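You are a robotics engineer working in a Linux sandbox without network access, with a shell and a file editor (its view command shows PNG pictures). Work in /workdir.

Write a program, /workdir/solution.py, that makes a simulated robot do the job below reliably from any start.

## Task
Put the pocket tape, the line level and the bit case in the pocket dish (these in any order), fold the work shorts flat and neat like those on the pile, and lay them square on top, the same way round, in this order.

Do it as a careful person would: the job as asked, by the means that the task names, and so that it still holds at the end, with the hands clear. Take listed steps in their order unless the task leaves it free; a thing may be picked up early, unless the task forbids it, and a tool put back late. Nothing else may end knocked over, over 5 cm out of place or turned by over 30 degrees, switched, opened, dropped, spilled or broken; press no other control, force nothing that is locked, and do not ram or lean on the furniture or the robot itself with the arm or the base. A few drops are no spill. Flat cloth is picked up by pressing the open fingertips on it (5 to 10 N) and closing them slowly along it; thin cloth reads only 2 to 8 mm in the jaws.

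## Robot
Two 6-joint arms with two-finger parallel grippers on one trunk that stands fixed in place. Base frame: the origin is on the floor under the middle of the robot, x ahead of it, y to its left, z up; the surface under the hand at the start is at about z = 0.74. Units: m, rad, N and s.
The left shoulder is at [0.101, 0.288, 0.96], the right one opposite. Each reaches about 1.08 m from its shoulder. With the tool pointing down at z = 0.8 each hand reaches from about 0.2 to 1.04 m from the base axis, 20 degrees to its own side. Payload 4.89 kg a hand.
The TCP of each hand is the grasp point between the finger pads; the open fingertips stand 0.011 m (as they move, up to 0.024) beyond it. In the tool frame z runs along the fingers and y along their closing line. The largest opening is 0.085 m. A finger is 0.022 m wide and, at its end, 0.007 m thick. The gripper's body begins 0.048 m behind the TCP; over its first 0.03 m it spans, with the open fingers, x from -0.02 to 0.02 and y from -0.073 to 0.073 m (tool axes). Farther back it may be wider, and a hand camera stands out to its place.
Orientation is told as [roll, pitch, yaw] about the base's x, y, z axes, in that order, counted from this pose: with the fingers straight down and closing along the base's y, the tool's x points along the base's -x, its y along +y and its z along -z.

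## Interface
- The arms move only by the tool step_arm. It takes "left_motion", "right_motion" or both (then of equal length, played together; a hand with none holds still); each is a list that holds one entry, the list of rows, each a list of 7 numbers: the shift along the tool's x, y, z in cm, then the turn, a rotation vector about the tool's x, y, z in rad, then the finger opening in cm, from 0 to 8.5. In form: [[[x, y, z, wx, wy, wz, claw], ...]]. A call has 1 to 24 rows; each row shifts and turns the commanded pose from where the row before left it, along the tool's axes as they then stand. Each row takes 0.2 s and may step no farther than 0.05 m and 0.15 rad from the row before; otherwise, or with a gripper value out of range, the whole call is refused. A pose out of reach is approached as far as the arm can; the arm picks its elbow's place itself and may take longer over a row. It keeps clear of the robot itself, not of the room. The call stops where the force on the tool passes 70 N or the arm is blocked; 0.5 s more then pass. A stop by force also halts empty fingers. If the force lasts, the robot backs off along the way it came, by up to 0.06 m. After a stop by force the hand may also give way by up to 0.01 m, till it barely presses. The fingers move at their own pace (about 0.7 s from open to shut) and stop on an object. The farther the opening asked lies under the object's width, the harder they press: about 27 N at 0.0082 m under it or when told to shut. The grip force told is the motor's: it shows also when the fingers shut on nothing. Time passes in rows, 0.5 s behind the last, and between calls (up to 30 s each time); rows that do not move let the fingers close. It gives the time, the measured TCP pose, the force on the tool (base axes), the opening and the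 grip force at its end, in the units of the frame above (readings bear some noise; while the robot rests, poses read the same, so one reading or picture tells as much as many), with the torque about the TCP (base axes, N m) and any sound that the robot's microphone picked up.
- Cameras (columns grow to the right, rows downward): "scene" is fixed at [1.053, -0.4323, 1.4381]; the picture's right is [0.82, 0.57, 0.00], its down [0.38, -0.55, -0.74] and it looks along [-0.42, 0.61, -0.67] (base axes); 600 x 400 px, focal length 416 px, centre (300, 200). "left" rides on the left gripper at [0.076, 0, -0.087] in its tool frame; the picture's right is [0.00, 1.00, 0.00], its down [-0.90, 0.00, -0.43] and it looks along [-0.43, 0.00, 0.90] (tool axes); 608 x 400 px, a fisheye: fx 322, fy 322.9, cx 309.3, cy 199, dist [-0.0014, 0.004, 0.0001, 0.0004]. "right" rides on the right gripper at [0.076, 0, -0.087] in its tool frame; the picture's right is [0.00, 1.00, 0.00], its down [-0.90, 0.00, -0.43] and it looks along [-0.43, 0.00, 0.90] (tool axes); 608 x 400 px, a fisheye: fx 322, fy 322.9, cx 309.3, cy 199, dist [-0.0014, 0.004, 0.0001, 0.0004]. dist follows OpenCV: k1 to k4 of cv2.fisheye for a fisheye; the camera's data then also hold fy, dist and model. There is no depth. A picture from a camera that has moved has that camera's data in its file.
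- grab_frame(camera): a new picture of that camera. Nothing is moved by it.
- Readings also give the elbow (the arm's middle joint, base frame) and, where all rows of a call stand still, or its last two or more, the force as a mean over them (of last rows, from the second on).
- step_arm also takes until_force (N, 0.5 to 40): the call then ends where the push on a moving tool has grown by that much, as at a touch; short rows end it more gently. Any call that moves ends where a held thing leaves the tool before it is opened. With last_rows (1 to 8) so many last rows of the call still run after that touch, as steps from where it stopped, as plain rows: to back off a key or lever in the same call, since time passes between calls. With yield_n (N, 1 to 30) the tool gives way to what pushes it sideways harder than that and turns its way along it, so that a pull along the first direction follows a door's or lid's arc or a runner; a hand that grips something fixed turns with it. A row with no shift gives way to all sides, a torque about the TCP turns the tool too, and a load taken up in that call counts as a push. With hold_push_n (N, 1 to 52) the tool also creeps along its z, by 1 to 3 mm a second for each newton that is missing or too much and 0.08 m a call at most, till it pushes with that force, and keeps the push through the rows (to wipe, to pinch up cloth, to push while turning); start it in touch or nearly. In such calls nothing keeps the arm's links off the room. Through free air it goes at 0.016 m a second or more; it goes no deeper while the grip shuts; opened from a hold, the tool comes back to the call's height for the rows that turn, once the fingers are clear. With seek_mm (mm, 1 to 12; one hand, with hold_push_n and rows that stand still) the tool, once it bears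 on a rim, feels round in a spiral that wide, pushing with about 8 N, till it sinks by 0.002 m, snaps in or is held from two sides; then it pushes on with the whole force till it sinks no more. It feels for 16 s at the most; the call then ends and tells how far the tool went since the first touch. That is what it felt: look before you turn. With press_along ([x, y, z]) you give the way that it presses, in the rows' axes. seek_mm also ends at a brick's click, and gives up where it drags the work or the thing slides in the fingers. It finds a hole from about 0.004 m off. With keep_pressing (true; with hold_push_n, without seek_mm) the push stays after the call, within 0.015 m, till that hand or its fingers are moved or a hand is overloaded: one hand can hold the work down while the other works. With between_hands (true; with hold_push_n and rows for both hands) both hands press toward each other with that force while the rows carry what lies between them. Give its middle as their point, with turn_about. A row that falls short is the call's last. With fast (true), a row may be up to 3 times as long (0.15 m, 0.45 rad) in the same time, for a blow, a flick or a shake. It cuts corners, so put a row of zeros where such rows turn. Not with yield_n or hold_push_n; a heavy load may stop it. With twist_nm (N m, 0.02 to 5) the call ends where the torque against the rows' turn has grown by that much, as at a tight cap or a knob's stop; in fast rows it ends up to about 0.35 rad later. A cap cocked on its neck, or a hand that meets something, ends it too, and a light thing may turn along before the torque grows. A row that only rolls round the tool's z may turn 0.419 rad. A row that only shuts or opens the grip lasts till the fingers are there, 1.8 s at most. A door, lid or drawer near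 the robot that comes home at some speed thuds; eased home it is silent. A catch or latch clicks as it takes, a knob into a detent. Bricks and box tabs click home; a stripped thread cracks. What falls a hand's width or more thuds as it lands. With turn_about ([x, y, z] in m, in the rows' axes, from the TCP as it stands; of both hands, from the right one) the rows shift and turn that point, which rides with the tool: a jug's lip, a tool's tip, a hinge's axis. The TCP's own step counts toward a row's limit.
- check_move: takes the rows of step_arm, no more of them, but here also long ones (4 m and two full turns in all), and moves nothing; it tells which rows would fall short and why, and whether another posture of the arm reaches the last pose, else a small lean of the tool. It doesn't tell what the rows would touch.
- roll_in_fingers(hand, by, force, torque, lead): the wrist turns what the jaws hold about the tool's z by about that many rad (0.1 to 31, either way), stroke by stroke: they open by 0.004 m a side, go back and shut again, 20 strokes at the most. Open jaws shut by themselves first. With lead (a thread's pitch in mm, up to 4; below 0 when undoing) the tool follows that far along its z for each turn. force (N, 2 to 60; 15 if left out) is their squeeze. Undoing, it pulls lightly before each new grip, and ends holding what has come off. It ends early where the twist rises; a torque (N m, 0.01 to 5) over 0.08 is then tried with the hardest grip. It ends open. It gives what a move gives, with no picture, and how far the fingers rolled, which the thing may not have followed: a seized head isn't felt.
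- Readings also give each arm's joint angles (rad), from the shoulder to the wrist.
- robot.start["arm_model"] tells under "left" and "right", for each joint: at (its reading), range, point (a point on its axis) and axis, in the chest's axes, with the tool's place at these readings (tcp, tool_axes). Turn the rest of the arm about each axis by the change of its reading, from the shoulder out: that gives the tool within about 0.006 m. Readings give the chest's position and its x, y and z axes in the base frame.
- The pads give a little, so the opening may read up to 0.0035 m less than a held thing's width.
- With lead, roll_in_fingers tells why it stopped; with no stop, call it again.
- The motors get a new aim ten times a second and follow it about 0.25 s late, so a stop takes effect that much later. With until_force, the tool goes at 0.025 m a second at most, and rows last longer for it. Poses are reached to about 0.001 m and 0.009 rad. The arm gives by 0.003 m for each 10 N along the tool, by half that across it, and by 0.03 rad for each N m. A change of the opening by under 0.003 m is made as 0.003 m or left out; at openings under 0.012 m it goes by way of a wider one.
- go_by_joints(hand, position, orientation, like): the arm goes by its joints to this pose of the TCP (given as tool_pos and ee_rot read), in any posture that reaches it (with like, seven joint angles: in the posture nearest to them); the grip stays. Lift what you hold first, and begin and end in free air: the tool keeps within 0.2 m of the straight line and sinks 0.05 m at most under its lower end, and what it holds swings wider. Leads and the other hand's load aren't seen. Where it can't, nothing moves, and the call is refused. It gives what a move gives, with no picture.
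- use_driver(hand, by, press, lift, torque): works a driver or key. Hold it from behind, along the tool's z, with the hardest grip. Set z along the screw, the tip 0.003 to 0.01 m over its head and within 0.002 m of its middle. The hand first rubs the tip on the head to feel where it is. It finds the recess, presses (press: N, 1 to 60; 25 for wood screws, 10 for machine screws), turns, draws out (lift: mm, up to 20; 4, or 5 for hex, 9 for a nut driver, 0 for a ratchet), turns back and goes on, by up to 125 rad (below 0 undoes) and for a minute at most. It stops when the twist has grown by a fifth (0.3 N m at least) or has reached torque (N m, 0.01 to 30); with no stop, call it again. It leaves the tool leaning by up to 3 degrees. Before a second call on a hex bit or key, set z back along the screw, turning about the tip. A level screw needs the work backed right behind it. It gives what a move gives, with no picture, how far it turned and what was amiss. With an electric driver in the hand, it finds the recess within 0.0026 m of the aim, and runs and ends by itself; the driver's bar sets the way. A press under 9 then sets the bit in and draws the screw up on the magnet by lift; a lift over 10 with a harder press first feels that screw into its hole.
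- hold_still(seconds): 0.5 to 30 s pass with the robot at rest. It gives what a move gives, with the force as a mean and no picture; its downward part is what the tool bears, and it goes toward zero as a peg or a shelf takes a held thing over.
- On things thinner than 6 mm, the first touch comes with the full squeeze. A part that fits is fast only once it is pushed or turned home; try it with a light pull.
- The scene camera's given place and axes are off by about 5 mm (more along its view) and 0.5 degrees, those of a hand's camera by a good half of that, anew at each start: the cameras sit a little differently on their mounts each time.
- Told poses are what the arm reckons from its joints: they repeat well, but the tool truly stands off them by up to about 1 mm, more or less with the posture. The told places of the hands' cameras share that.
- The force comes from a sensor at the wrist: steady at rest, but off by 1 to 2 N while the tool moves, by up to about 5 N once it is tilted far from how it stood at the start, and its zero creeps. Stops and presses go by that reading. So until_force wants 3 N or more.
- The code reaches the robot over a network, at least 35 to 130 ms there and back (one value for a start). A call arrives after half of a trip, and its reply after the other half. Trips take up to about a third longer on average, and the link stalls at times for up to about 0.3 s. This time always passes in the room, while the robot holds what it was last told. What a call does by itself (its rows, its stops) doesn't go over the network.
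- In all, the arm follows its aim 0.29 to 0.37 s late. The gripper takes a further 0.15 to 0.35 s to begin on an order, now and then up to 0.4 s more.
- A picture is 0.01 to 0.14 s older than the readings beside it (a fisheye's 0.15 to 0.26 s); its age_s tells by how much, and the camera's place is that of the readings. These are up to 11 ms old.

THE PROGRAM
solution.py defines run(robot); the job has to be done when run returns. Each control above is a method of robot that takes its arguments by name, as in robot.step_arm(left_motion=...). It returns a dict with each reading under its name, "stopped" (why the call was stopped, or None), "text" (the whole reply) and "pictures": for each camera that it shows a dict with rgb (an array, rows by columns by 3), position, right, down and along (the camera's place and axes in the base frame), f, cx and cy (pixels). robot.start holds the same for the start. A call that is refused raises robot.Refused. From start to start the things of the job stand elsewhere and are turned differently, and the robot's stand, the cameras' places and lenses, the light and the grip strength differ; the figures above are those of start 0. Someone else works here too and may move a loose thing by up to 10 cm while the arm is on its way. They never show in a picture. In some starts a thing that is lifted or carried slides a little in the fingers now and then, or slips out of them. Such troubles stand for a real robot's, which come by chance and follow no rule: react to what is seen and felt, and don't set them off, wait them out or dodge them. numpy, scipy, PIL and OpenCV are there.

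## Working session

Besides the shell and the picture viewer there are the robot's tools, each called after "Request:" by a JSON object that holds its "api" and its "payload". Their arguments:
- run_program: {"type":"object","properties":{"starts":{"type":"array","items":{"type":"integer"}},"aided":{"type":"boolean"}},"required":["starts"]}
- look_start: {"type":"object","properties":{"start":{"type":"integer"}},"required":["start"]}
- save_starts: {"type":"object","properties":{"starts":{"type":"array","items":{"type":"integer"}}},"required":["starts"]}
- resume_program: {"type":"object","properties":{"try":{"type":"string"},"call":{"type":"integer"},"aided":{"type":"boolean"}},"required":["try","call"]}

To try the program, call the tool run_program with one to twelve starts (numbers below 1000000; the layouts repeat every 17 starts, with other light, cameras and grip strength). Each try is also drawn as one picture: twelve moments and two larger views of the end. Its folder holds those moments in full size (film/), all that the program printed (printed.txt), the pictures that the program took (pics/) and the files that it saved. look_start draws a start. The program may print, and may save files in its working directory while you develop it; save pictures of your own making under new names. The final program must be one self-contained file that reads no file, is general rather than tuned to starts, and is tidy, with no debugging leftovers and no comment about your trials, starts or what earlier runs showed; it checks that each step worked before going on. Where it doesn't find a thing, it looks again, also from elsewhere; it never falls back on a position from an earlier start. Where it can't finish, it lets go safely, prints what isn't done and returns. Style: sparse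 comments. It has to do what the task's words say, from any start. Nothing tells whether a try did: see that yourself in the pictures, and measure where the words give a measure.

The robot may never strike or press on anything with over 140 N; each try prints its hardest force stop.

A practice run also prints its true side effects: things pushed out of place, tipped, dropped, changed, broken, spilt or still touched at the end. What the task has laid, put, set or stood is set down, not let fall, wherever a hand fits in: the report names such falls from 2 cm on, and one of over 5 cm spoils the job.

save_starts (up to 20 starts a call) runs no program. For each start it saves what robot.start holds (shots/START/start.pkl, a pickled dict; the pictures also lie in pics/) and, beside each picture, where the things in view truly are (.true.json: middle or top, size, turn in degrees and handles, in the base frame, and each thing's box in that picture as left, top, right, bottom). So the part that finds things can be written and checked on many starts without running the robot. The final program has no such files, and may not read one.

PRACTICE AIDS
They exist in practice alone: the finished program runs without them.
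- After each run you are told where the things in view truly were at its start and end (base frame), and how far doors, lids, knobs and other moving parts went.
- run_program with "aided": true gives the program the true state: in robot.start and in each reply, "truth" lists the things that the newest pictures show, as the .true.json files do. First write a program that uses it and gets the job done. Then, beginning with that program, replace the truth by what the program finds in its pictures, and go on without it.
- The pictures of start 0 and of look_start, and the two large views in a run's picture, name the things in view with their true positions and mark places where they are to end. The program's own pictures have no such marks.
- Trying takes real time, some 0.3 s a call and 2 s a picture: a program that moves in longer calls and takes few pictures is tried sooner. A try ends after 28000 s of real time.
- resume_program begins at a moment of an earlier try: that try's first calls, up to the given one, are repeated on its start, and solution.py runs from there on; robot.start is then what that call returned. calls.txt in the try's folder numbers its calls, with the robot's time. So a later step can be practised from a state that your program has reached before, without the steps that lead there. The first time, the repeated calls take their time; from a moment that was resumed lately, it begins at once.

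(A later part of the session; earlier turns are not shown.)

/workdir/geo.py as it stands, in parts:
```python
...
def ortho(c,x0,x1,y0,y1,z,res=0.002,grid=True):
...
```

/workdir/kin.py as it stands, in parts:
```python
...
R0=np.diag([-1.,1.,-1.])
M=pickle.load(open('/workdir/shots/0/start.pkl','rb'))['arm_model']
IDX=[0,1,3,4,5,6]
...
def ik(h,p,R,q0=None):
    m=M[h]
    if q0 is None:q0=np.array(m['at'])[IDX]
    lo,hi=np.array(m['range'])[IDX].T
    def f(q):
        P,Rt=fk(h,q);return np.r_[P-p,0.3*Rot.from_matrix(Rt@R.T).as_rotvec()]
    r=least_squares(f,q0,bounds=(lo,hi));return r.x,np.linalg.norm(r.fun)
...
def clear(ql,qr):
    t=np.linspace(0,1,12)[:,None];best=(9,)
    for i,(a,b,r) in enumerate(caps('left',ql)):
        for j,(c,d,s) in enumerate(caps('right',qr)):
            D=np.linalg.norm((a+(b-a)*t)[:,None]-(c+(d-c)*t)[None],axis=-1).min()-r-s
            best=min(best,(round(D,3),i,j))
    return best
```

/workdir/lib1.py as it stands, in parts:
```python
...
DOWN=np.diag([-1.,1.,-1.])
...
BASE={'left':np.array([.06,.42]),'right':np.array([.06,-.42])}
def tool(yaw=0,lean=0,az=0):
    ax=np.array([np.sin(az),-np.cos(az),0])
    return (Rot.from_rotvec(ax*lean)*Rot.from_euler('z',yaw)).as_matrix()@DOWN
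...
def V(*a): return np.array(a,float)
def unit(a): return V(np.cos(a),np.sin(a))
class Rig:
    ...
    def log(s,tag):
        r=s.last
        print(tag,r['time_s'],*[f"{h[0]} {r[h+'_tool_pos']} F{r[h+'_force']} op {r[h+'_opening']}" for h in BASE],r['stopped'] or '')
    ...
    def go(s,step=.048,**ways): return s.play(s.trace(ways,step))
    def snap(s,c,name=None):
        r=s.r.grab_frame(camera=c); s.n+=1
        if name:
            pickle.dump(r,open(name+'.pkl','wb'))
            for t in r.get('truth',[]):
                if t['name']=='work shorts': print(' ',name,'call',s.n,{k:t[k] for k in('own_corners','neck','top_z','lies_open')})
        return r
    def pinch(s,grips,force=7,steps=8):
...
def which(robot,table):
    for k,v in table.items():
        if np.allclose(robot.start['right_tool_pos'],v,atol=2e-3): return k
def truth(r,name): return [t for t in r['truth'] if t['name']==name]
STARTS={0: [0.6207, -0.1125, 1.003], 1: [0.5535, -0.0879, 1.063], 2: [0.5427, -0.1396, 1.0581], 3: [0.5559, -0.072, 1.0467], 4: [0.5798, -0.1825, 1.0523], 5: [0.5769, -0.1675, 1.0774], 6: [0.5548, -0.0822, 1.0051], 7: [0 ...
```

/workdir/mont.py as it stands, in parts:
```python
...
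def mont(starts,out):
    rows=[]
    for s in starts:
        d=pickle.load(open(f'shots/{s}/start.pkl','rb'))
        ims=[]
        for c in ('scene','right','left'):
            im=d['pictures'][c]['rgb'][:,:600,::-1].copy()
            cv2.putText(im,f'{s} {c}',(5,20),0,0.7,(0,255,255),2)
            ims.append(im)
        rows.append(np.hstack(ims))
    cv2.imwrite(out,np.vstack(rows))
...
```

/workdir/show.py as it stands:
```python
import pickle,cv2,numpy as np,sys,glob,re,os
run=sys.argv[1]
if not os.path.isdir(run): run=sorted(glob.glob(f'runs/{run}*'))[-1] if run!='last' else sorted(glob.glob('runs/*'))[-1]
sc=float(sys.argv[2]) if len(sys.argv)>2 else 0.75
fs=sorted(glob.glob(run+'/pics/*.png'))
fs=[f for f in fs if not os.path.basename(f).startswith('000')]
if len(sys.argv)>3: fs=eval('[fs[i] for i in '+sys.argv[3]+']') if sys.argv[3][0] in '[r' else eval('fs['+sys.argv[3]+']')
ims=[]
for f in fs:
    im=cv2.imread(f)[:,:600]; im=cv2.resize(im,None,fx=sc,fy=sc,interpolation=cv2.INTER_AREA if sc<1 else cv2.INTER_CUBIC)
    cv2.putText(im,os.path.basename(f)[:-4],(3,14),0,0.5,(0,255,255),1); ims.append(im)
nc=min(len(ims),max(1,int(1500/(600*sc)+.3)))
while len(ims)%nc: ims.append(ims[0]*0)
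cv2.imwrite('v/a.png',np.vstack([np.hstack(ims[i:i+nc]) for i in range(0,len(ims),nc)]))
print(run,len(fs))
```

```bash
cd /workdir; cat > cmp.py <<'E'
import pickle,cv2,numpy as np,sys,glob,os
from geo import *
run,names=sys.argv[1],sys.argv[2].split(',')
box=eval(sys.argv[3]) if len(sys.argv)>3 else (.45,1.1,-.6,.2)
res=float(sys.argv[4]) if len(sys.argv)>4 else .002
z=float(sys.argv[5]) if len(sys.argv)>5 else .748
ims=[]
for n in names:
  for d in sorted(glob.glob(f'runs/{run}*')):
    f=f'{d}/{n}.pkl'
    if not os.path.exists(f): continue
    c=list(pickle.load(open(f,'rb'))['pictures'].values())[0]
    im=ortho(c,*box,z,res); cv2.putText(im,d[5:]+' '+n,(25,12),0,.45,(0,0,255),1); ims.append(im)
nc=min(len(ims),max(1,1650//ims[0].shape[1]))
while len(ims)%nc: ims.append(ims[0]*0)
cv2.imwrite('v/a.png',np.vstack([np.hstack(ims[i:i+nc]) for i in range(0,len(ims),nc)]))
E
python3 cmp.py 006 half "(.45,1.05,-.6,.0)" .002; cp v/a.png v/b.png; python3 show.py 006_start1 0.75; ls runs/006_start1/pics
```

```text
runs/006_start10 7
000_left.json
000_left.png
000_right.json
000_right.png
000_scene.json
000_scene.png
005_left.json
005_left.png
010_right.json
010_right.png
015_right.json
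015_right.png
017_scene.json
017_scene.png
018_left.json
018_left.png
020_right.json
020_right.png
024_right.json
024_right.png
```

View /workdir/v/b.png

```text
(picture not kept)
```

```bash
cd /workdir; python3 show.py runs/006_start1 0.75
```

```text
runs/006_start1 7
```

View /workdir/v/a.png

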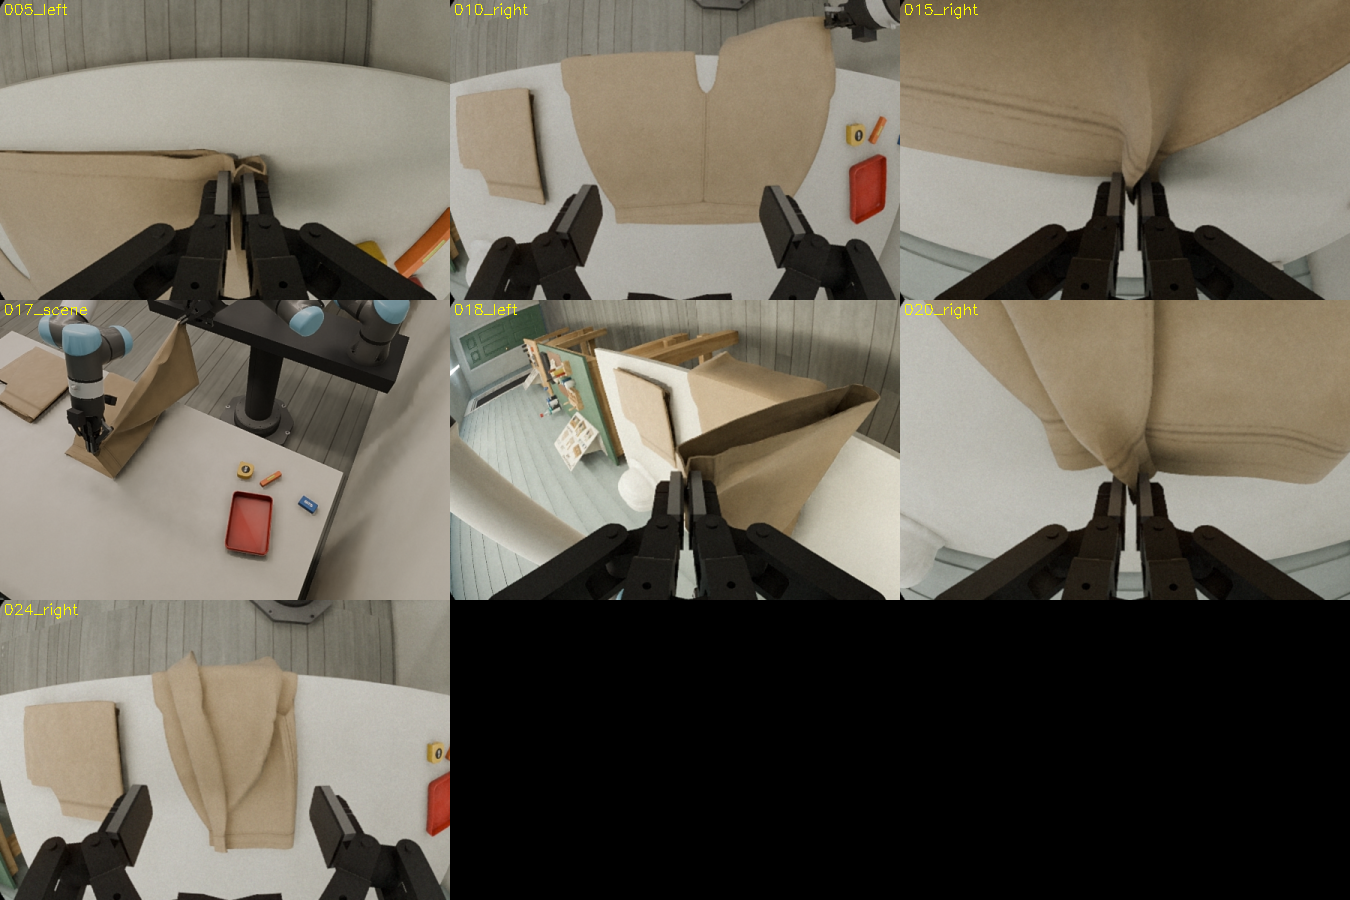

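```bash
cd /workdir; python3 -c "
import cv2,numpy as np
ims=[]
for s in (1,26,6,7):
    import glob
    f=sorted(glob.glob(f'runs/006_start{s}/pics/*right.png'))[-1]
    ims.append(cv2.resize(cv2.imread(f)[50:370,180:430],None,fx=1.6,fy=1.6,interpolation=cv2.INTER_CUBIC))
a=np.hstack(ims)
fs=sorted(glob.glob('runs/006_start26/film/*.png'));print(fs)
b=np.hstack([cv2.resize(cv2.imread(f)[0:300,50:350],(400,400),interpolation=cv2.INTER_CUBIC) for f in [fs[i] for i in (6,8,9,11)]])
cv2.imwrite('v/a.png',np.vstack([a,b]))
"; cat runs/006_start26/calls.txt | tr '\n' ';'; ls -ld --time-style=full-iso runs/006*
```

```text
['runs/006_start26/film/00_0s.png', 'runs/006_start26/film/01_5s.png', 'runs/006_start26/film/02_5s.png', 'runs/006_start26/film/03_10s.png', 'runs/006_start26/film/04_18s.png', 'runs/006_start26/film/05_18s.png', 'runs/006_start26/film/06_25s.png', 'runs/006_start26/film/07_25s.png', 'runs/006_start26/film/08_26s.png', 'runs/006_start26/film/09_35s.png', 'runs/006_start26/film/10_35s.png', 'runs/006_start26/film/11_36s.png']
1 3.3 s step_arm;2 5.4 s step_arm;3 8.3 s step_arm;4 8.4 s grab_frame;5 10.5 s step_arm;6 14.7 s step_arm;7 14.8 s grab_frame;8 17.5 s step_arm;9 18.8 s step_arm;10 21.7 s step_arm;11 21.8 s grab_frame;12 25.5 s step_arm;13 25.6 s grab_frame;14 25.7 s grab_frame;15 29.4 s step_arm;16 29.5 s grab_frame;17 34.6 s step_arm;18 35.9 s step_arm;19 36.0 s grab_frame;drwxr-xr-x 4 agent agent 4096 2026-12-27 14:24:33.125411074 +0000 runs/006_start1
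drwxr-xr-x 4 agent agent 4096 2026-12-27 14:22:26.445416764 +0000 runs/006_start10
drwxr-xr-x 4 agent agent 4096 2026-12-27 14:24:29.109411255 +0000 runs/006_start26
drwxr-xr-x 4 agent agent 4096 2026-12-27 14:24:25.801411403 +0000 runs/006_start6
drwxr-xr-x 4 agent agent 4096 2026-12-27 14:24:19.665411679 +0000 runs/006_start7
drwxr-xr-x 4 agent agent 4096 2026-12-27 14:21:27.425419414 +0000 runs/006_start8
```

View /workdir/v/a.png

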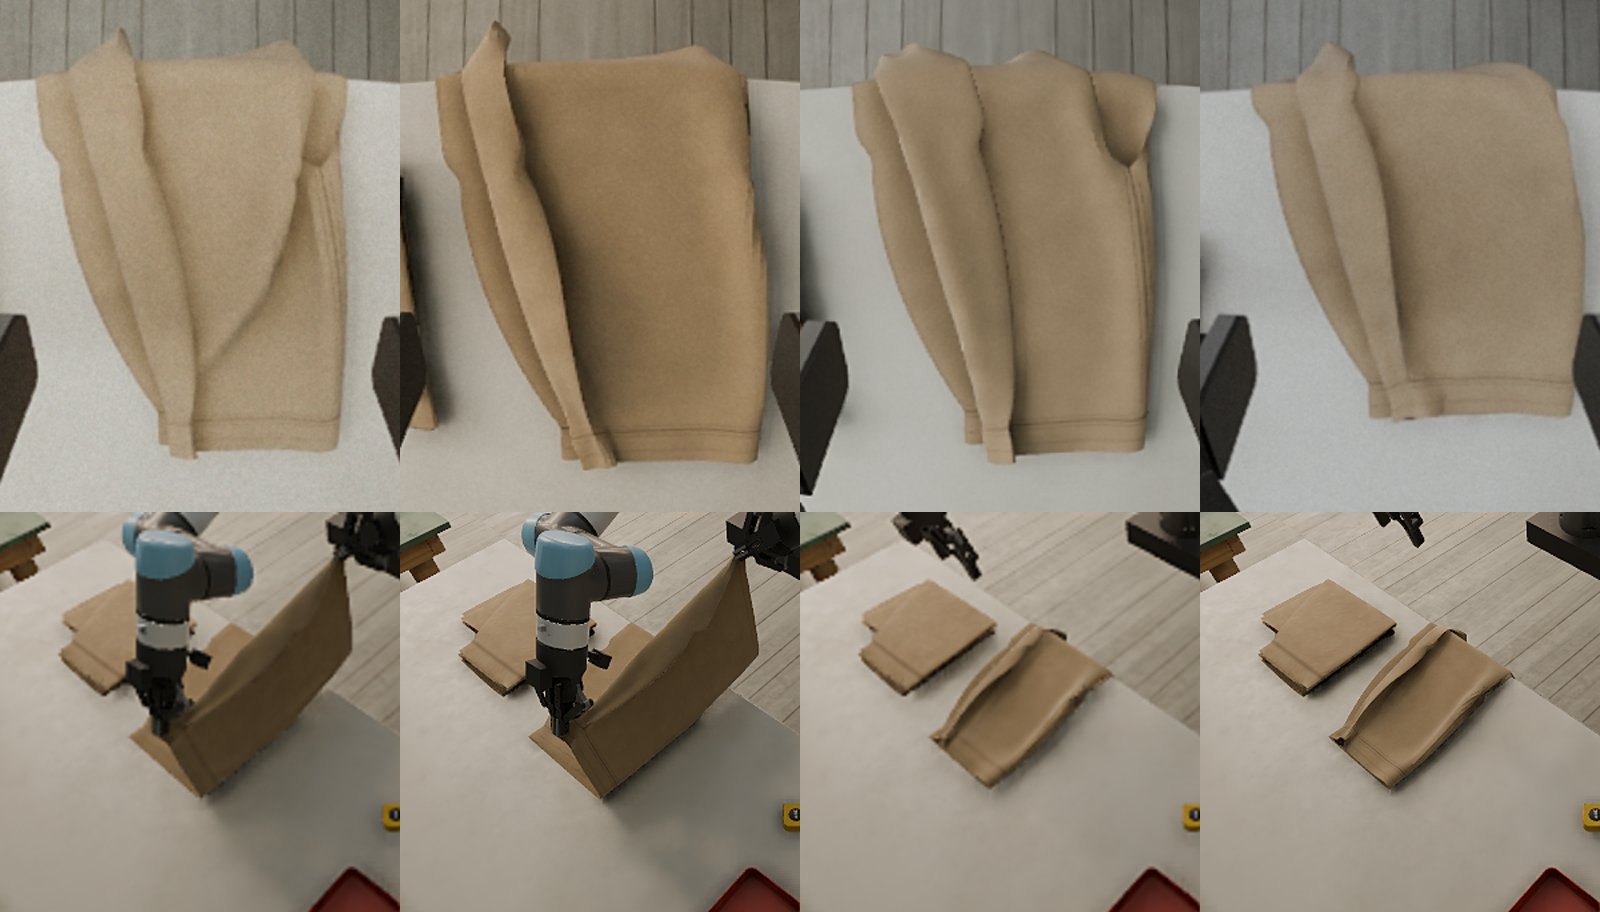

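```bash
cd /workdir
cat > t1.py <<'E'
from kin import *
import itertools
def at(xy,z,R): return np.r_[xy,z]-R[:,2]*.024
for yc in(-.19,-.09):
 for d in (0,.06,.12,.16):
  res=[]
  for ll,lr,yl,yr in itertools.product((0,.25,.45,.65,.85),(0,.25,.45,.65,.8),(0,np.pi),(0,np.pi)):
    if (ll>.62 and yl==0) or (lr>.66 and yr==0): continue
    Rl=tool(yl,ll,0);Rr=tool(yr,lr,0)
    q0=np.array(M['left']['at'])[IDX];q0[5]=-2.5 if yl else 0
    ql,e1=ik('left',at((.835-d,yc),.745,Rl),Rl,q0)
    if e1>1e-3 and yl: q0[5]=2.5; ql,e1=ik('left',at((.835-d,yc),.745,Rl),Rl,q0)
    if e1>1e-3: continue
    q0=np.array(M['right']['at'])[IDX];q0[5]=-2.5 if yr else 0
    qr,e2=ik('right',at((1.06-d,yc),.745,Rr),Rr,q0)
    if e2>1e-3 and yr: q0[5]=2.5; qr,e2=ik('right',at((1.06-d,yc),.745,Rr),Rr,q0)
    if e2>1e-3: continue
    res.append((clear(ql,qr),ll,lr,round(yl),round(yr)))
  print(yc,d,[(float(r[0][0]),*r[0][1:],*r[1:]) for r in sorted(res)[::-1][:5]])
E
python3 t1.py
```

```text
-0.19 0 [(0.014, 5, 3, 0.45, 0.45, 0, 0), (0.013, 5, 3, 0.45, 0.45, 0, 3), (0.01, 7, 3, 0.85, 0.45, 3, 3), (0.01, 7, 3, 0.85, 0.45, 3, 0), (-0.007, 7, 3, 0.65, 0.45, 3, 3)]
-0.19 0.06 [(0.068, 5, 3, 0.45, 0.25, 0, 3), (0.068, 5, 3, 0.45, 0.25, 0, 0), (0.066, 7, 3, 0.85, 0.25, 3, 3), (0.066, 7, 3, 0.85, 0.25, 3, 0), (0.046, 7, 3, 0.65, 0.25, 3, 3)]
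-0.19 0.12 [(0.072, 4, 2, 0.25, 0, 3, 3), (0.072, 4, 2, 0.25, 0, 0, 3), (0.072, 4, 2, 0.25, 0, 0, 0), (0.068, 5, 3, 0.45, 0.25, 0, 3), (0.068, 5, 3, 0.45, 0.25, 0, 0)]
-0.19 0.16 [(0.114, 4, 0, 0.85, 0, 3, 3), (0.114, 4, 0, 0.85, 0, 3, 0), (0.098, 4, 0, 0.45, 0, 0, 3), (0.098, 4, 0, 0.45, 0, 0, 0), (0.097, 4, 0, 0.65, 0, 3, 3)]
-0.09 0 [(-0.033, 5, 3, 0.45, 0.65, 0, 3), (-0.033, 5, 3, 0.45, 0.65, 0, 0), (-0.036, 7, 4, 0.45, 0.65, 3, 3), (-0.036, 7, 4, 0.45, 0.65, 3, 0), (-0.041, 7, 3, 0.85, 0.65, 3, 3)]
-0.09 0.06 [(0.017, 5, 3, 0.45, 0.45, 0, 3), (0.017, 5, 3, 0.45, 0.45, 0, 0), (0.013, 7, 3, 0.85, 0.45, 3, 3), (0.013, 7, 3, 0.85, 0.45, 3, 0), (-0.003, 7, 3, 0.65, 0.45, 3, 0)]
-0.09 0.12 [(0.071, 5, 3, 0.45, 0.25, 0, 3), (0.071, 5, 3, 0.45, 0.25, 0, 0), (0.069, 7, 3, 0.85, 0.25, 3, 3), (0.069, 7, 3, 0.85, 0.25, 3, 0), (0.049, 7, 3, 0.65, 0.25, 3, 3)]
-0.09 0.16 [(0.101, 5, 3, 0.25, 0, 0, 3), (0.097, 5, 7, 0.25, 0, 0, 0), (0.094, 4, 0, 0.85, 0, 3, 3), (0.094, 4, 0, 0.85, 0, 3, 0), (0.091, 4, 0, 0.45, 0, 3, 3)]
```

```bash
cd /workdir; cat > dry.py <<'E'
import sys,pickle,json,runpy,os
from kin import *
class Fake:
    class Refused(Exception): pass
    def __init__(s,sid):
        s.start=pickle.load(open(f'/workdir/shots/{sid}/start.pkl','rb'));s.sid=sid
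        s.start['truth']=json.load(open(f'/workdir/shots/{sid}/pics/000_right.true.json'))['things']
        p=f'/workdir/runs/004_start{sid%17}/pile.pkl'
        if not os.path.exists(p): p='/workdir/runs/004_start2/pile.pkl'
        s.start['truth']+=[t for t in pickle.load(open(p,'rb'))['truth'] if t['name']=='folded shorts']
        s.st=dict(s.start);s.n=0;s.t=0;s.dry=True
        s.q={h:np.array(s.start[h+'_joint angles'])[IDX] for h in('left','right')}
        s.P={h:(np.array(s.start[h+'_tool_pos']),Rot.from_euler('xyz',s.start[h+'_ee_rot']).as_matrix()@R0) for h in s.q}
    def step_arm(s,left_motion=None,right_motion=None,**o):
        s.n+=1;ms={h:m[0] for h,m in(('left',left_motion),('right',right_motion)) if m}
        n=len(next(iter(ms.values())));assert n<=24 and all(len(m)==n for m in ms.values())
        cl=(9,);bad={};low=9
        for i in range(n):
            for h,m in ms.items():
                r=np.array(m[i]);k=3 if o.get('fast') else 1
                assert np.linalg.norm(r[:3])<=5*k and np.linalg.norm(r[3:6])<=(.15*k if np.linalg.norm(r[3:5])>1e-6 else .419) and 0<=r[6]<=8.5,(s.n,i,r)
                p,R=s.P[h];p=p+R@r[:3]/100;R=R@Rot.from_rotvec(r[3:6]).as_matrix();s.P[h]=(p,R)
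                s.q[h],e=ik(h,p,R,s.q[h])
                if e>1e-3: bad[h]=max(bad.get(h,(0,)),(round(float(e),3),i,p.round(2).tolist(),s.q[h].round(2).tolist()))
                for l in ([.076,0,-.087],[0,.06,-.05],[0,-.06,-.05]):
                    w=p+R@l
                    if w[0]>.55: low=min(low,w[2]-.74)
                s.st.update({h+'_tool_pos':p.round(4).tolist(),h+'_ee_rot':Rot.from_matrix(R@R0).as_euler('xyz').tolist(),h+'_opening':max(.0044,r[6]/100),h+'_gripper_force':30 if r[6]==0 else 0})
            cl=min(cl,(*clear(s.q['left'],s.q['right']),i))
        s.t+=n*.2+.6;s.st['time_s']=round(s.t,1)
        if bad or cl[0]<.04 or low<.04: print(f'!! call {s.n}',bad,'clear',[float(v) for v in cl],'low',round(low,3))
        return dict(s.st)
    def grab_frame(s,camera): s.n+=1;return {'truth':s.start['truth'],'pictures':s.start['pictures']}
if __name__=='__main__':
    f=os.path.abspath('solution.py');os.makedirs('/tmp/dry',exist_ok=True);os.chdir('/tmp/dry')
    import io,contextlib
    for sid in sys.argv[1:]:
        r=Fake(int(sid));o=io.StringIO()
        try:
            with contextlib.redirect_stdout(o): runpy.run_path(f)['run'](r)
        finally: print('==',sid,round(r.t),'s',r.n,'calls',*[l for l in o.getvalue().splitlines() if l.startswith('!!')],sep='\n' if '!!' in o.getvalue() else ' ')
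E
cat >> lib1.py <<'E'
def rot2(a): return np.array([[np.cos(a),-np.sin(a)],[np.sin(a),np.cos(a)]])
def stretch(h,p,R):
    "distance from shoulder to wrist"
    w=p-R[:,2]*.242;d=w[:2]-BASE[h];r=np.linalg.norm(d)
    pan=np.arctan2(d[1],d[0])+np.arcsin(.133/r)*(1 if h=='left' else -1)
    a,c=R[:2,2]@unit(pan),-R[2,2];n=np.hypot(a,c)
    return np.hypot(np.sqrt(r*r-.133**2)-.1*c/n,w[2]-.1*a/n-.96)
def reach(h,tipxyz,R,limit=.795):
    "TCP pose for these closed fingertips, leaning outward as far as needed"
    d=tipxyz[:2]-BASE[h];az=np.arctan2(d[1],d[0])
    for t in np.arange(0,1.2,.02):
        R2=tool(0,t,az)@DOWN@R;p=tipxyz-R2[:,2]*.024
        if stretch(h,p,R2)<limit: break
    return p,R2
E
cat > exp2.py <<'E'
def run(robot):
    b=Rig(robot); sid=which(robot,STARTS)
    hem,claw,force,rho,mop={1:(0,6,7,0,.4),10:(1,6,7,0,0),26:(0,8,7,-.6,.3),6:(1,8,10,-1.3,0),8:(0,6,10,-1.3,0),7:(1,6,7,-.6,.3)}[sid]
    print(sid,hem,claw,force,rho)
    yc=truth(robot.start,'work shorts')[0]['neck'][1]
    d=.15
    if hem:
        R=tool();v=.16
        b.go(left=[(V(.65,yc+v,.86),R,5)],right=[(V(.65,yc-v,.86),R,5)])
        b.pinch({'left':((.65,yc+v),R,5,(0,0),.744),'right':((.65,yc-v),R,5,(0,0),.744)})
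        b.go(left=[(V(.64,yc+v,.775),R,0),(V(.65-d,yc+v,.772),R,0)],right=[(V(.64,yc-v,.775),R,0),(V(.65-d,yc-v,.772),R,0)],step=.03)
        b.go(left=[(None,None,claw)]*3+[(V(.65-d,yc+v,.82),R,claw),(V(.8-d,yc+.05,.83),tool(0,.45),claw)],right=[(None,None,claw)]*3+[(V(.65-d,yc-v,.82),R,claw),(V(1.06-d,yc-.05,.83),tool(0,.2),claw)])
        b.pinch({'left':((.835-d,yc),tool(0,.45),claw,(0,0),.744),'right':((1.07-d,yc),tool(0,.2),claw,(0,0),.744)},force)
    else:
        R=tool(0,.45)
        b.go(left=[(V(.75,yc+.15,.9),R,claw)],right=[(V(.7,-.55,.95),tool(0,.2),claw)])
        b.pinch({'left':((.835,yc),R,claw,(0,0),.744)},force)
        b.go(left=[(b.at((.83,yc),.755,R,0),R,0),(b.at((.835-d,yc),.755,R,0),R,0)],step=.025)
        b.go(right=[(V(1.0-d,yc-.15,.9),tool(0,.2),claw)]);b.snap('right','dragged')
        b.pinch({'right':((1.07-d,yc),tool(0,.2),claw,(0,0),.744)},force)
    b.snap('right');b.snap('left')
    half=.1175
    def bar(c,z,th,lean=0):
        o=[]
        for h,sg,ln in(('left',-1,.45),('right',1,.1)):
            R=tool(0,lean,th-np.pi/2)@DOWN@tool(th,ln*np.cos(th)**2,th)
            o.append((*reach(h,V(*(c+sg*half*unit(th)),z),R),0))
        return o
    def run_bar(ws,step):
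        b.go(left=[w[0] for w in ws],right=[w[1] for w in ws],step=step)
    c0=V(.9525-d,yc);n=unit(rho+np.pi/2)
    end={0:V(.79,-.02),-.6:V(.84,-.1),-1.3:V(.9,-.2)}[rho]
    run_bar([bar(c0,z,0) for z in(.8,.9,1.0,1.08)],.035);b.log('up');b.snap('scene');b.snap('left')
    st=end-n*.34
    run_bar([bar(c0+(st-c0)*t,1.08,rho*t) for t in(.33,.66,1)],.04);b.snap('scene')
    run_bar([bar(st+n*.34*t,1.08-.325*min(1,t/.9),rho,mop*t) for t in np.linspace(0,1,9)[1:]],.03);b.log('laid')
    b.snap('right')
    w={}
    for h in BASE:
        p,R,_=b.aim[h]
        w[h]=[(p+V(*n*.006*k,.003*k),None,k) for k in(1.5,3,3)]+[(p+V(*n*.03,.03),None,3),(p+V(*n*.03,.08),None,3)]
    b.go(left=w['left']+[(V(.6,.2,1.0),tool(),8.5)],right=w['right']+[(V(.8,-.25,1.0),tool(0,.2),8.5)])
    b.go(right=[(V(.72,-.17,1.12),tool(0,.2,np.pi),8.5)])
    b.snap('right','half'); b.log('end')
E
cat lib1.py exp2.py > solution.py; python3 dry.py 1 10 26 6 8 7
```

```text
==
1
30
s
20
calls
!! call 14 {} clear [-0.008, 4.0, 0.0, 5.0] low 0.377
!! call 16 {} clear [-0.003, 4.0, 0.0, 0.0] low 0.053
==
10
30
s
19
calls
!! call 13 {} clear [-0.008, 4.0, 0.0, 5.0] low 0.377
!! call 15 {} clear [-0.004, 4.0, 0.0, 0.0] low 0.082
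==
26
31
s
20
calls
!! call 18 {'right': (0.008, 5, [0.95, -0.14, 0.86], [0.22, 1.4, 0.03, 1.52, 1.81, 0.83])} clear [0.085, 5.0, 7.0, 5.0] low 0.069
==
6
32
s
19
calls
!! call 17 {'left': (0.004, 5, [0.89, -0.08, 0.86], [0.38, 1.41, 0.03, 1.65, 1.51, -0.91])} clear [0.1, 5.0, 7.0, 0.0] low 0.085
==
8
33
s
20
calls
!! call 18 {'left': (0.004, 5, [0.89, -0.08, 0.86], [0.38, 1.41, 0.03, 1.65, 1.51, -0.91])} clear [0.1, 5.0, 7.0, 0.0] low 0.085
==
7
30
s
19
calls
!! call 17 {'right': (0.008, 5, [0.95, -0.14, 0.86], [0.22, 1.4, 0.03, 1.52, 1.81, 0.83])} clear [0.085, 5.0, 7.0, 5.0] low 0.069
```

```bash
cd /workdir; python3 - <<'E'
s=open('exp2.py').read()
s=s.replace("def bar(c,z,th,lean=0):","def bar(c,z,th,lean=0,ll=0):").replace("R=tool(0,lean,th-np.pi/2)@","R=tool(0,max(lean,ll*(h=='left')),th-np.pi/2)@")
s=s.replace("bar(c0+(st-c0)*t,1.08,rho*t)","bar(c0+(st-c0)*t,1.08,rho*t,0,.8*t*(rho==0))").replace("rho,mop*t)","rho,mop*t,(.8-.2*t)*(rho==0))")
s=s.replace("-.6:V(.84,-.1),-1.3:V(.9,-.2)","-.6:V(.81,-.1),-1.3:V(.87,-.22)").replace("0:V(.79,-.02)","0:V(.78,0)")
open('exp2.py','w').write(s)
E
cat lib1.py exp2.py > solution.py; python3 dry.py 1 10 26 6 8 7
```

```text
==
1
30
s
20
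calls
!! call 16 {} clear [0.085, 5.0, 3.0, 22.0] low 0.036
==
10
30
s
19
calls
!! call 15 {} clear [0.111, 4.0, 0.0, 0.0] low 0.036
==
26
30
s
20
calls
!! call 18 {'right': (0.007, 5, [0.92, -0.14, 0.86], [0.23, 1.39, 0.03, 1.4, 1.81, 0.84])} clear [0.091, 5.0, 7.0, 5.0] low 0.069
==
6
32
s
19
calls
!! call 17 {'left': (0.004, 5, [0.86, -0.1, 0.86], [0.42, 1.4, 0.03, 1.59, 1.52, -0.88])} clear [0.096, 5.0, 7.0, 0.0] low 0.088
==
8
33
s
20
calls
!! call 18 {'left': (0.004, 5, [0.86, -0.1, 0.86], [0.42, 1.4, 0.03, 1.59, 1.52, -0.88])} clear [0.096, 5.0, 7.0, 0.0] low 0.088
==
7
30
s
19
calls
!! call 17 {'right': (0.007, 5, [0.92, -0.14, 0.86], [0.23, 1.39, 0.03, 1.4, 1.81, 0.84])} clear [0.091, 5.0, 7.0, 5.0] low 0.069
```

Request:
{"api": "run_program", "payload": {"starts": [1,10,26,6,8,7], "aided": true}}

```text
start 1: the program ran to its end; ended at 44 s after 20 calls; force stops 0; side effects: none; picture: runs/007_start1/film.png
truly, at the start (base frame, m): pocket tape middle [0.722, 0.221, 0.752], turned 10.0 degrees; dish top [0.869, 0.304, 0.744], turned -72.0 degrees; line level middle [0.711, 0.303, 0.749], turned -30.0 degrees; bit case middle [0.737, 0.435, 0.749], turned 79.0 degrees; work shorts middle [0.858, -0.14, 0.743], its own corners (two of the hem, then the upper outer ends) [[0.62, 0.177, 0.747], [0.62, -0.457, 0.746], [1.1, -0.338, 0.747], [1.099, 0.055, 0.751]], the middle of its top edge [1.1, -0.14, 0.742], 100% lying open; pocket dish middle [0.869, 0.304, 0.755], turned -72.0 degrees
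truly, at the end (base frame, m): pocket tape middle [0.722, 0.221, 0.752], turned 10.0 degrees; dish top [0.869, 0.304, 0.744], turned -72.0 degrees; line level middle [0.711, 0.303, 0.749], turned -30.0 degrees; bit case middle [0.737, 0.435, 0.749], turned 79.0 degrees; work shorts middle [0.701, -0.12, 0.746], its own corners (two of the hem, then the upper outer ends) [[0.602, -0.129, 0.651], [0.55, -0.32, 0.7], [0.959, -0.094, 0.747], [0.854, -0.228, 0.749]], the middle of its top edge [0.905, -0.046, 0.741], 41% lying open; pocket dish middle [0.869, 0.304, 0.755], turned -72.0 degrees
1 0 6 7 0
pinch 11.2 l [0.8367, -0.1402, 0.7669] F[0.1, 1.4, 7.5] op 0.0044 r [0.7, -0.5482, 0.9498] F[0.2, -0.5, -0.1] op 0.0603 
  dragged call 6 {'own_corners': [[0.596, 0.215, 0.742], [0.583, -0.491, 0.742], [0.993, -0.237, 0.745], [0.993, -0.053, 0.752]], 'neck': [0.932, -0.058, 0.771], 'top_z': 0.774, 'lies_open': 0.84}
pinch 26.1 l [0.6843, -0.1394, 0.7796] F[1.7, 0.2, -1.2] op 0.0039 r [0.9276, -0.1371, 0.773] F[-1.1, 1.0, 8.0] op 0.0068 
off right [-0.0002 -0.0026 -0.0019] 
up 29.9 l [0.6746, -0.1392, 1.0989] F[0.7, 0.2, -3.1] op 0.0039 r [0.9124, -0.1442, 1.1005] F[-0.8, -0.3, -1.3] op 0.006 
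laid 37.3 l [0.6511, 0.0121, 0.7711] F[0.8, -1.5, -0.4] op 0.0039 r [0.8888, 0.0067, 0.7762] F[-0.2, -3.2, -1.1] op 0.006 
off left [ 0.0004  0.0001 -0.003 ] 
  half call 20 {'own_corners': [[0.602, -0.129, 0.651], [0.55, -0.32, 0.7], [0.959, -0.094, 0.747], [0.854, -0.228, 0.749]], 'neck': [0.905, -0.046, 0.741], 'top_z': 0.783, 'lies_open': 0.41}
end 43.9 l [0.6004, 0.2002, 0.9969] F[0.2, 0.0, -1.1] op 0.0853 r [0.7198, -0.1714, 1.1195] F[-0.1, 0.2, 0.4] op 0.0848

start 10: the program ran to its end; ended at 41 s after 19 calls; force stops 0; side effects: none; picture: runs/007_start10/film.png
truly, at the start (base frame, m): pocket tape middle [0.637, 0.377, 0.752], turned 68.0 degrees; dish top [0.849, 0.261, 0.744], turned -117.0 degrees; line level middle [0.624, 0.256, 0.749], turned 88.0 degrees; bit case middle [0.68, 0.188, 0.749], turned 18.0 degrees; work shorts middle [0.858, -0.19, 0.743], its own corners (two of the hem, then the upper outer ends) [[0.62, 0.127, 0.747], [0.62, -0.507, 0.746], [1.1, -0.388, 0.747], [1.099, 0.005, 0.751]], the middle of its top edge [1.1, -0.19, 0.742], 100% lying open
truly, at the end (base frame, m): pocket tape middle [0.637, 0.377, 0.752], turned 68.0 degrees; dish top [0.849, 0.261, 0.744], turned -117.0 degrees; line level middle [0.624, 0.256, 0.749], turned 88.0 degrees; bit case middle [0.68, 0.188, 0.749], turned 18.0 degrees; work shorts middle [0.686, -0.12, 0.743], its own corners (two of the hem, then the upper outer ends) [[0.581, -0.292, 0.68], [0.546, -0.242, 0.601], [0.895, -0.177, 0.759], [0.896, -0.161, 0.746]], the middle of its top edge [0.897, 0.019, 0.761], 35% lying open; pocket dish middle [0.849, 0.261, 0.755], turned -117.0 degrees
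10 1 6 7 0
pinch 10.9 l [0.6515, -0.0299, 0.768] F[-1.2, 1.2, 7.8] op 0.0064 r [0.6511, -0.3501, 0.7667] F[0.4, 1.4, 6.6] op 0.0044 
pinch 25.1 l [0.6871, -0.1899, 0.7687] F[0.9, -0.7, 7.4] op 0.0044 r [0.9267, -0.1898, 0.7671] F[-1.5, -0.7, 6.5] op 0.0028 
off left [ 0.0002  0.0005 -0.0031] 
up 28.4 l [0.6749, -0.1896, 1.0976] F[0.8, -0.4, -2.9] op 0.0044 r [0.9134, -0.1918, 1.1003] F[-0.8, -0.1, -0.9] op 0.0028 
off right [-0.     -0.0001 -0.0035] 
laid 36.1 l [0.6517, 0.0121, 0.7731] F[0.7, 0.1, -1.0] op 0.004 r [0.8937, -0.0009, 0.7754] F[-0.7, -0.8, 0.6] op 0.0028 
  half call 19 {'own_corners': [[0.581, -0.292, 0.68], [0.546, -0.242, 0.601], [0.895, -0.177, 0.759], [0.896, -0.161, 0.746]], 'neck': [0.897, 0.019, 0.761], 'top_z': 0.775, 'lies_open': 0.35}
end 41.3 l [0.5996, 0.1998, 1.0005] F[-0.1, -0.3, -0.1] op 0.0852 r [0.7194, -0.1694, 1.121] F[0.0, 0.3, 0.1] op 0.0852

start 26: the program ran to its end; ended at 40 s after 20 calls; force stops 0; side effects: none; picture: runs/007_start26/film.png
truly, at the start (base frame, m): pocket tape middle [0.74, 0.167, 0.752], turned 41.0 degrees; dish top [0.956, 0.234, 0.744], turned -89.0 degrees; line level middle [0.738, 0.287, 0.749], turned 111.0 degrees; bit case middle [0.639, 0.171, 0.749], turned -25.0 degrees; work shorts middle [0.858, -0.19, 0.743], its own corners (two of the hem, then the upper outer ends) [[0.62, 0.127, 0.747], [0.62, -0.507, 0.746], [1.1, -0.388, 0.747], [1.099, 0.005, 0.751]], the middle of its top edge [1.1, -0.19, 0.742], 100% lying open
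truly, at the end (base frame, m): pocket tape middle [0.74, 0.167, 0.752], turned 41.0 degrees; dish top [0.956, 0.234, 0.744], turned -89.0 degrees; line level middle [0.738, 0.287, 0.749], turned 111.0 degrees; bit case middle [0.639, 0.171, 0.749], turned -25.0 degrees; work shorts middle [0.713, -0.143, 0.741], its own corners (two of the hem, then the upper outer ends) [[0.579, -0.185, 0.61], [0.537, -0.226, 0.612], [0.926, -0.245, 0.759], [0.915, -0.24, 0.743]], the middle of its top edge [0.893, -0.195, 0.774], 35% lying open; pocket dish middle [0.956, 0.234, 0.755], turned -89.0 degrees
26 0 8 7 -0.6
pinch 9.5 l [0.8389, -0.1907, 0.7671] F[-0.2, -0.7, 6.3] op 0.0068 r [0.7, -0.5498, 0.9499] F[-0.1, -0.6, 0.0] op 0.0806 
  dragged call 6 {'own_corners': [[0.564, 0.143, 0.736], [0.574, -0.526, 0.741], [0.988, -0.276, 0.746], [0.984, -0.101, 0.75]], 'neck': [0.925, -0.275, 0.769], 'top_z': 0.774, 'lies_open': 0.79}
pinch 21.2 l [0.6839, -0.1897, 0.7792] F[0.5, -0.1, 0.1] op 0.0068 r [0.9279, -0.1896, 0.7746] F[-2.5, -1.2, 7.8] op 0.0087 
up 24.6 l [0.6741, -0.1896, 1.0983] F[-0.1, -0.2, -1.5] op 0.0068 r [0.9124, -0.1914, 1.1019] F[-1.0, -0.7, -1.2] op 0.0084 
laid 33.6 l [0.7112, -0.0224, 0.7749] F[-0.7, 0.0, 1.7] op 0.0065 r [0.9062, -0.1597, 0.7794] F[-2.0, -1.6, 4.6] op 0.0084 
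off left [ 0.1277 -0.1997 -0.1719] t the tool's z of: [2.793, -3.142]
right joints allow a turn about the tool's z of: [2.094, -3.84]
chest position: [0.0001, 0.0, 0.9599]
chest axes: [[1.0, 0.0, 0.0], [0.0, 1.0, 0.0], [0.0, 0.0, 1.0]]
off right [ 0.1214  0.1135 -0.1803] t the tool's z of: [2.793, -3.142]
right joints allow a turn about the tool's z of: [2.094, -3.84]
chest position: [0.0001, 0.0, 0.9599]
chest axes: [[1.0, 0.0, 0.0], [0.0, 1.0, 0.0], [0.0, 0.0, 1.0]]
  half call 20 {'own_corners': [[0.579, -0.185, 0.61], [0.537, -0.226, 0.612], [0.926, -0.245, 0.759], [0.915, -0.24, 0.743]], 'neck': [0.893, -0.195, 0.774], 'top_z': 0.778, 'lies_open': 0.35}
end 39.6 l [0.7274, 0.0007, 0.8289] F[-0.5, 1.6, 0.2] op 0.0304 r [0.7202, -0.1702, 1.1192] F[0.2, 0.6, 0.0] op 0.0851

start 6: the program ran to its end; ended at 47 s after 19 calls; force stops 0; side effects: none; picture: runs/007_start6/film.png
truly, at the start (base frame, m): pocket tape middle [0.858, 0.43, 0.752], turned -127.0 degrees; dish top [0.901, 0.25, 0.744], turned -83.0 degrees; line level middle [0.747, 0.335, 0.749], turned 70.0 degrees; bit case middle [0.624, 0.287, 0.749], turned 172.0 degrees; work shorts middle [0.858, -0.14, 0.743], its own corners (two of the hem, then the upper outer ends) [[0.62, 0.177, 0.747], [0.62, -0.457, 0.746], [1.1, -0.338, 0.747], [1.099, 0.055, 0.751]], the middle of its top edge [1.1, -0.14, 0.742], 100% lying open
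truly, at the end (base frame, m): pocket tape middle [0.858, 0.43, 0.752], turned -127.0 degrees; dish top [0.901, 0.25, 0.744], turned -83.0 degrees; line level middle [0.747, 0.335, 0.749], turned 70.0 degrees; bit case middle [0.624, 0.287, 0.749], turned 172.0 degrees; work shorts middle [0.745, -0.182, 0.753], its own corners (two of the hem, then the upper outer ends) [[0.549, -0.093, 0.723], [0.544, -0.262, 0.756], [0.763, -0.379, 0.761], [0.76, -0.377, 0.746]], the middle of its top edge [0.938, -0.329, 0.755], 36% lying open; pocket dish middle [0.901, 0.25, 0.755], turned -83.0 degrees
6 1 8 10 -1.3
pinch 16.6 l [0.6501, 0.019, 0.7669] F[0.8, -1.3, 7.5] op 0.0089 r [0.6516, -0.3001, 0.7662] F[0.6, 1.0, 5.8] op 0.006 
pinch 30.6 l [0.6894, -0.1398, 0.7685] F[0.8, 1.8, 10.7] op 0.0053 r [0.9276, -0.1392, 0.7677] F[-2.6, -0.1, 10.4] op 0.0065 
off left [-0.0001  0.0004 -0.0031] 
off right [-0.0006 -0.0012 -0.0041] 
up 33.7 l [0.6747, -0.1394, 1.0982] F[1.3, 1.1, -1.2] op 0.0053 r [0.9117, -0.1427, 1.0981] F[-2.4, 0.4, -1.9] op 0.0055 
off left [-0.001  -0.0012  0.0028] 
laid 42.3 l [0.835, -0.1065, 0.7823] F[0.2, -6.0, 2.4] op 0.0053 r [0.8995, -0.3314, 0.7803] F[-3.0, 6.3, -1.2] op 0.0048 
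off left [ 0.2635 -0.2944 -0.1533] the tool's z of: [2.094, -3.84]
right joints allow a turn about the tool's z of: [1.745, -4.189]
chest position: [0.0001, -0.0001, 0.96]
chest axes: [[1.0, 0.0, 0.0], [0.0, 1.0, 0.0], [0.0, 0.0, 1.0]]
off right [ 0.1307 -0.075  -0.1402] the tool's z of: [2.094, -3.84]
right joints allow a turn about the tool's z of: [1.745, -4.189]
chest position: [0.0001, -0.0001, 0.96]
chest axes: [[1.0, 0.0, 0.0], [0.0, 1.0, 0.0], [0.0, 0.0, 1.0]]
  half call 19 {'own_corners': [[0.549, -0.093, 0.723], [0.544, -0.262, 0.756], [0.763, -0.379, 0.761], [0.76, -0.377, 0.746]], 'neck': [0.938, -0.329, 0.755], 'top_z': 0.789, 'lies_open': 0.36}
end 47.0 l [0.8635, -0.0942, 0.8468] F[-0.3, 0.0, 0.4] op 0.03 r [0.7212, -0.1696, 1.1201] F[-0.8, 1.4, -0.1] op 0.0852

start 8: the program ran to its end; ended at 46 s after 20 calls; force stops 0; side effects: none; picture: runs/007_start8/film.png
truly, at the start (base frame, m): pocket tape middle [0.652, 0.387, 0.752], turned 39.0 degrees; dish top [0.959, 0.355, 0.744], turned -72.0 degrees; line level middle [0.772, 0.4, 0.749], turned -32.0 degrees; bit case middle [0.725, 0.302, 0.749], turned -115.0 degrees; work shorts middle [0.858, -0.09, 0.743], its own corners (two of the hem, then the upper outer ends) [[0.62, 0.227, 0.747], [0.62, -0.407, 0.746], [1.1, -0.288, 0.747], [1.099, 0.105, 0.751]], the middle of its top edge [1.1, -0.09, 0.742], 100% lying open
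truly, at the end (base frame, m): pocket tape middle [0.652, 0.387, 0.752], turned 39.0 degrees; dish top [0.959, 0.355, 0.744], turned -72.0 degrees; line level middle [0.772, 0.4, 0.749], turned -32.0 degrees; bit case middle [0.725, 0.302, 0.749], turned -115.0 degrees; work shorts middle [0.762, -0.204, 0.747], its own corners (two of the hem, then the upper outer ends) [[0.554, -0.148, 0.662], [0.539, -0.108, 0.661], [0.856, -0.417, 0.744], [0.899, -0.412, 0.746]], the middle of its top edge [0.904, -0.347, 0.761], 42% lying open
8 0 6 10 -1.3
pinch 15.5 l [0.8373, -0.0902, 0.769] F[1.2, -0.3, 10.1] op 0.0079 r [0.7002, -0.5505, 0.9506] F[0.4, 0.2, 0.0] op 0.0605 
off left [-0.0011  0.0008 -0.0039] 
  dragged call 6 {'own_corners': [[0.602, 0.262, 0.742], [0.59, -0.434, 0.742], [0.993, -0.183, 0.746], [1.002, -0.008, 0.751]], 'neck': [0.946, -0.114, 0.748], 'top_z': 0.776, 'lies_open': 0.83}
pinch 27.7 l [0.6837, -0.0893, 0.7776] F[-0.3, 0.0, -0.7] op 0.0065 r [0.9269, -0.0904, 0.7729] F[-1.7, -1.0, 10.4] op 0.014 
up 30.9 l [0.6745, -0.0904, 1.1009] F[0.3, 0.3, -2.7] op 0.0049 r [0.9109, -0.0928, 1.0993] F[-0.6, 0.0, -1.6] op 0.0131 
laid 40.2 l [0.8357, -0.1038, 0.7804] F[-2.0, -1.0, 1.1] op 0.0049 r [0.9012, -0.3331, 0.7791] F[-1.8, 0.4, 3.4] op 0.0131 
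off left [ 0.2629 -0.2956 -0.1534] t the tool's z of: [2.094, -3.84]
right joints allow a turn about the tool's z of: [1.745, -4.189]
chest position: [-0.0, -0.0001, 0.96]
chest axes: [[1.0, 0.0, 0.0], [0.0, 1.0, 0.0], [0.0, 0.0, 1.0]]
off right [ 0.1306 -0.0747 -0.1427] t the tool's z of: [2.094, -3.84]
right joints allow a turn about the tool's z of: [1.745, -4.189]
chest position: [-0.0, -0.0001, 0.96]
chest axes: [[1.0, 0.0, 0.0], [0.0, 1.0, 0.0], [0.0, 0.0, 1.0]]
  half call 20 {'own_corners': [[0.554, -0.148, 0.662], [0.539, -0.108, 0.661], [0.856, -0.417, 0.744], [0.899, -0.412, 0.746]], 'neck': [0.904, -0.347, 0.761], 'top_z': 0.779, 'lies_open': 0.42}
end 45.9 l [0.8628, -0.0965, 0.8462] F[-0.7, -0.2, -0.9] op 0.0295 r [0.7195, -0.1692, 1.1195] F[-0.4, -0.4, 0.0] op 0.0851

start 7: the program ran to its end; ended at 48 s after 19 calls; force stops 0; side effects: none; picture: runs/007_start7/film.png
truly, at the start (base frame, m): pocket tape middle [0.685, 0.25, 0.752], turned 74.0 degrees; dish top [0.893, 0.253, 0.744], turned -65.0 degrees; line level middle [0.724, 0.326, 0.749], turned -10.0 degrees; bit case middle [0.62, 0.162, 0.749], turned 69.0 degrees; work shorts middle [0.858, -0.19, 0.743], its own corners (two of the hem, then the upper outer ends) [[0.62, 0.127, 0.746], [0.62, -0.507, 0.746], [1.1, -0.388, 0.747], [1.099, 0.005, 0.75]], the middle of its top edge [1.1, -0.19, 0.742], 100% lying open; pocket dish middle [0.893, 0.253, 0.755], turned -65.0 degrees
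truly, at the end (base frame, m): pocket tape middle [0.685, 0.25, 0.752], turned 74.0 degrees; dish top [0.893, 0.253, 0.744], turned -65.0 degrees; line level middle [0.724, 0.326, 0.749], turned -10.0 degrees; bit case middle [0.62, 0.162, 0.749], turned 69.0 degrees; work shorts middle [0.676, -0.142, 0.727], its own corners (two of the hem, then the upper outer ends) [[0.565, -0.152, 0.547], [0.492, -0.145, 0.573], [0.833, -0.305, 0.76], [0.834, -0.297, 0.743]], the middle of its top edge [0.932, -0.138, 0.751], 35% lying open; pocket dish middle [0.893, 0.253, 0.755], turned -65.0 degrees
7 1 6 7 -0.6
pinch 14.8 l [0.6505, -0.0302, 0.7664] F[1.6, 0.0, 7.3] op 0.0071 r [0.6499, -0.3506, 0.767] F[-0.9, -2.5, 8.9] op 0.0071 
pinch 31.9 l [0.6872, -0.1901, 0.7677] F[0.0, -0.6, 7.0] op 0.0069 r [0.9261, -0.1903, 0.7689] F[-1.9, -0.7, 6.9] op 0.0069 
off left [ 0.0016  0.0003 -0.003 ] 
up 35.2 l [0.6761, -0.1897, 1.0979] F[-0.4, -0.2, -2.4] op 0.0048 r [0.9134, -0.1911, 1.1005] F[-1.5, 0.1, -0.7] op 0.0048 
laid 43.8 l [0.709, -0.0235, 0.7758] F[-0.8, -1.4, 0.8] op 0.0048 r [0.9059, -0.1599, 0.7777] F[-2.5, -0.2, -0.5] op 0.0048 
off left [ 0.1267 -0.1987 -0.1685] the tool's z of: [2.793, -3.142]
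right joints allow a turn about the tool's z of: [2.094, -3.84]
chest position: [-0.0002, -0.0, 0.9599]
chest axes: [[1.0, 0.0, 0.0], [0.0, 1.0, 0.0], [0.0, 0.0, 1.0]]
off right [ 0.1213  0.114  -0.1802] the tool's z of: [2.793, -3.142]
right joints allow a turn about the tool's z of: [2.094, -3.84]
chest position: [-0.0002, -0.0, 0.9599]
chest axes: [[1.0, 0.0, 0.0], [0.0, 1.0, 0.0], [0.0, 0.0, 1.0]]
  half call 19 {'own_corners': [[0.565, -0.152, 0.547], [0.492, -0.145, 0.573], [0.833, -0.305, 0.76], [0.834, -0.297, 0.743]], 'neck': [0.932, -0.138, 0.751], 'top_z': 0.777, 'lies_open': 0.35}
end 48.2 l [0.7267, 0.001, 0.8313] F[-0.5, 0.7, 0.4] op 0.0299 r [0.7192, -0.1705, 1.1189] F[0.2, -1.1, -1.6] op 0.0849
```

```bash
cd /workdir; python3 cmp.py 007 half "(.45,1.1,-.55,.25)" .0015
```

```text
(no output)
```

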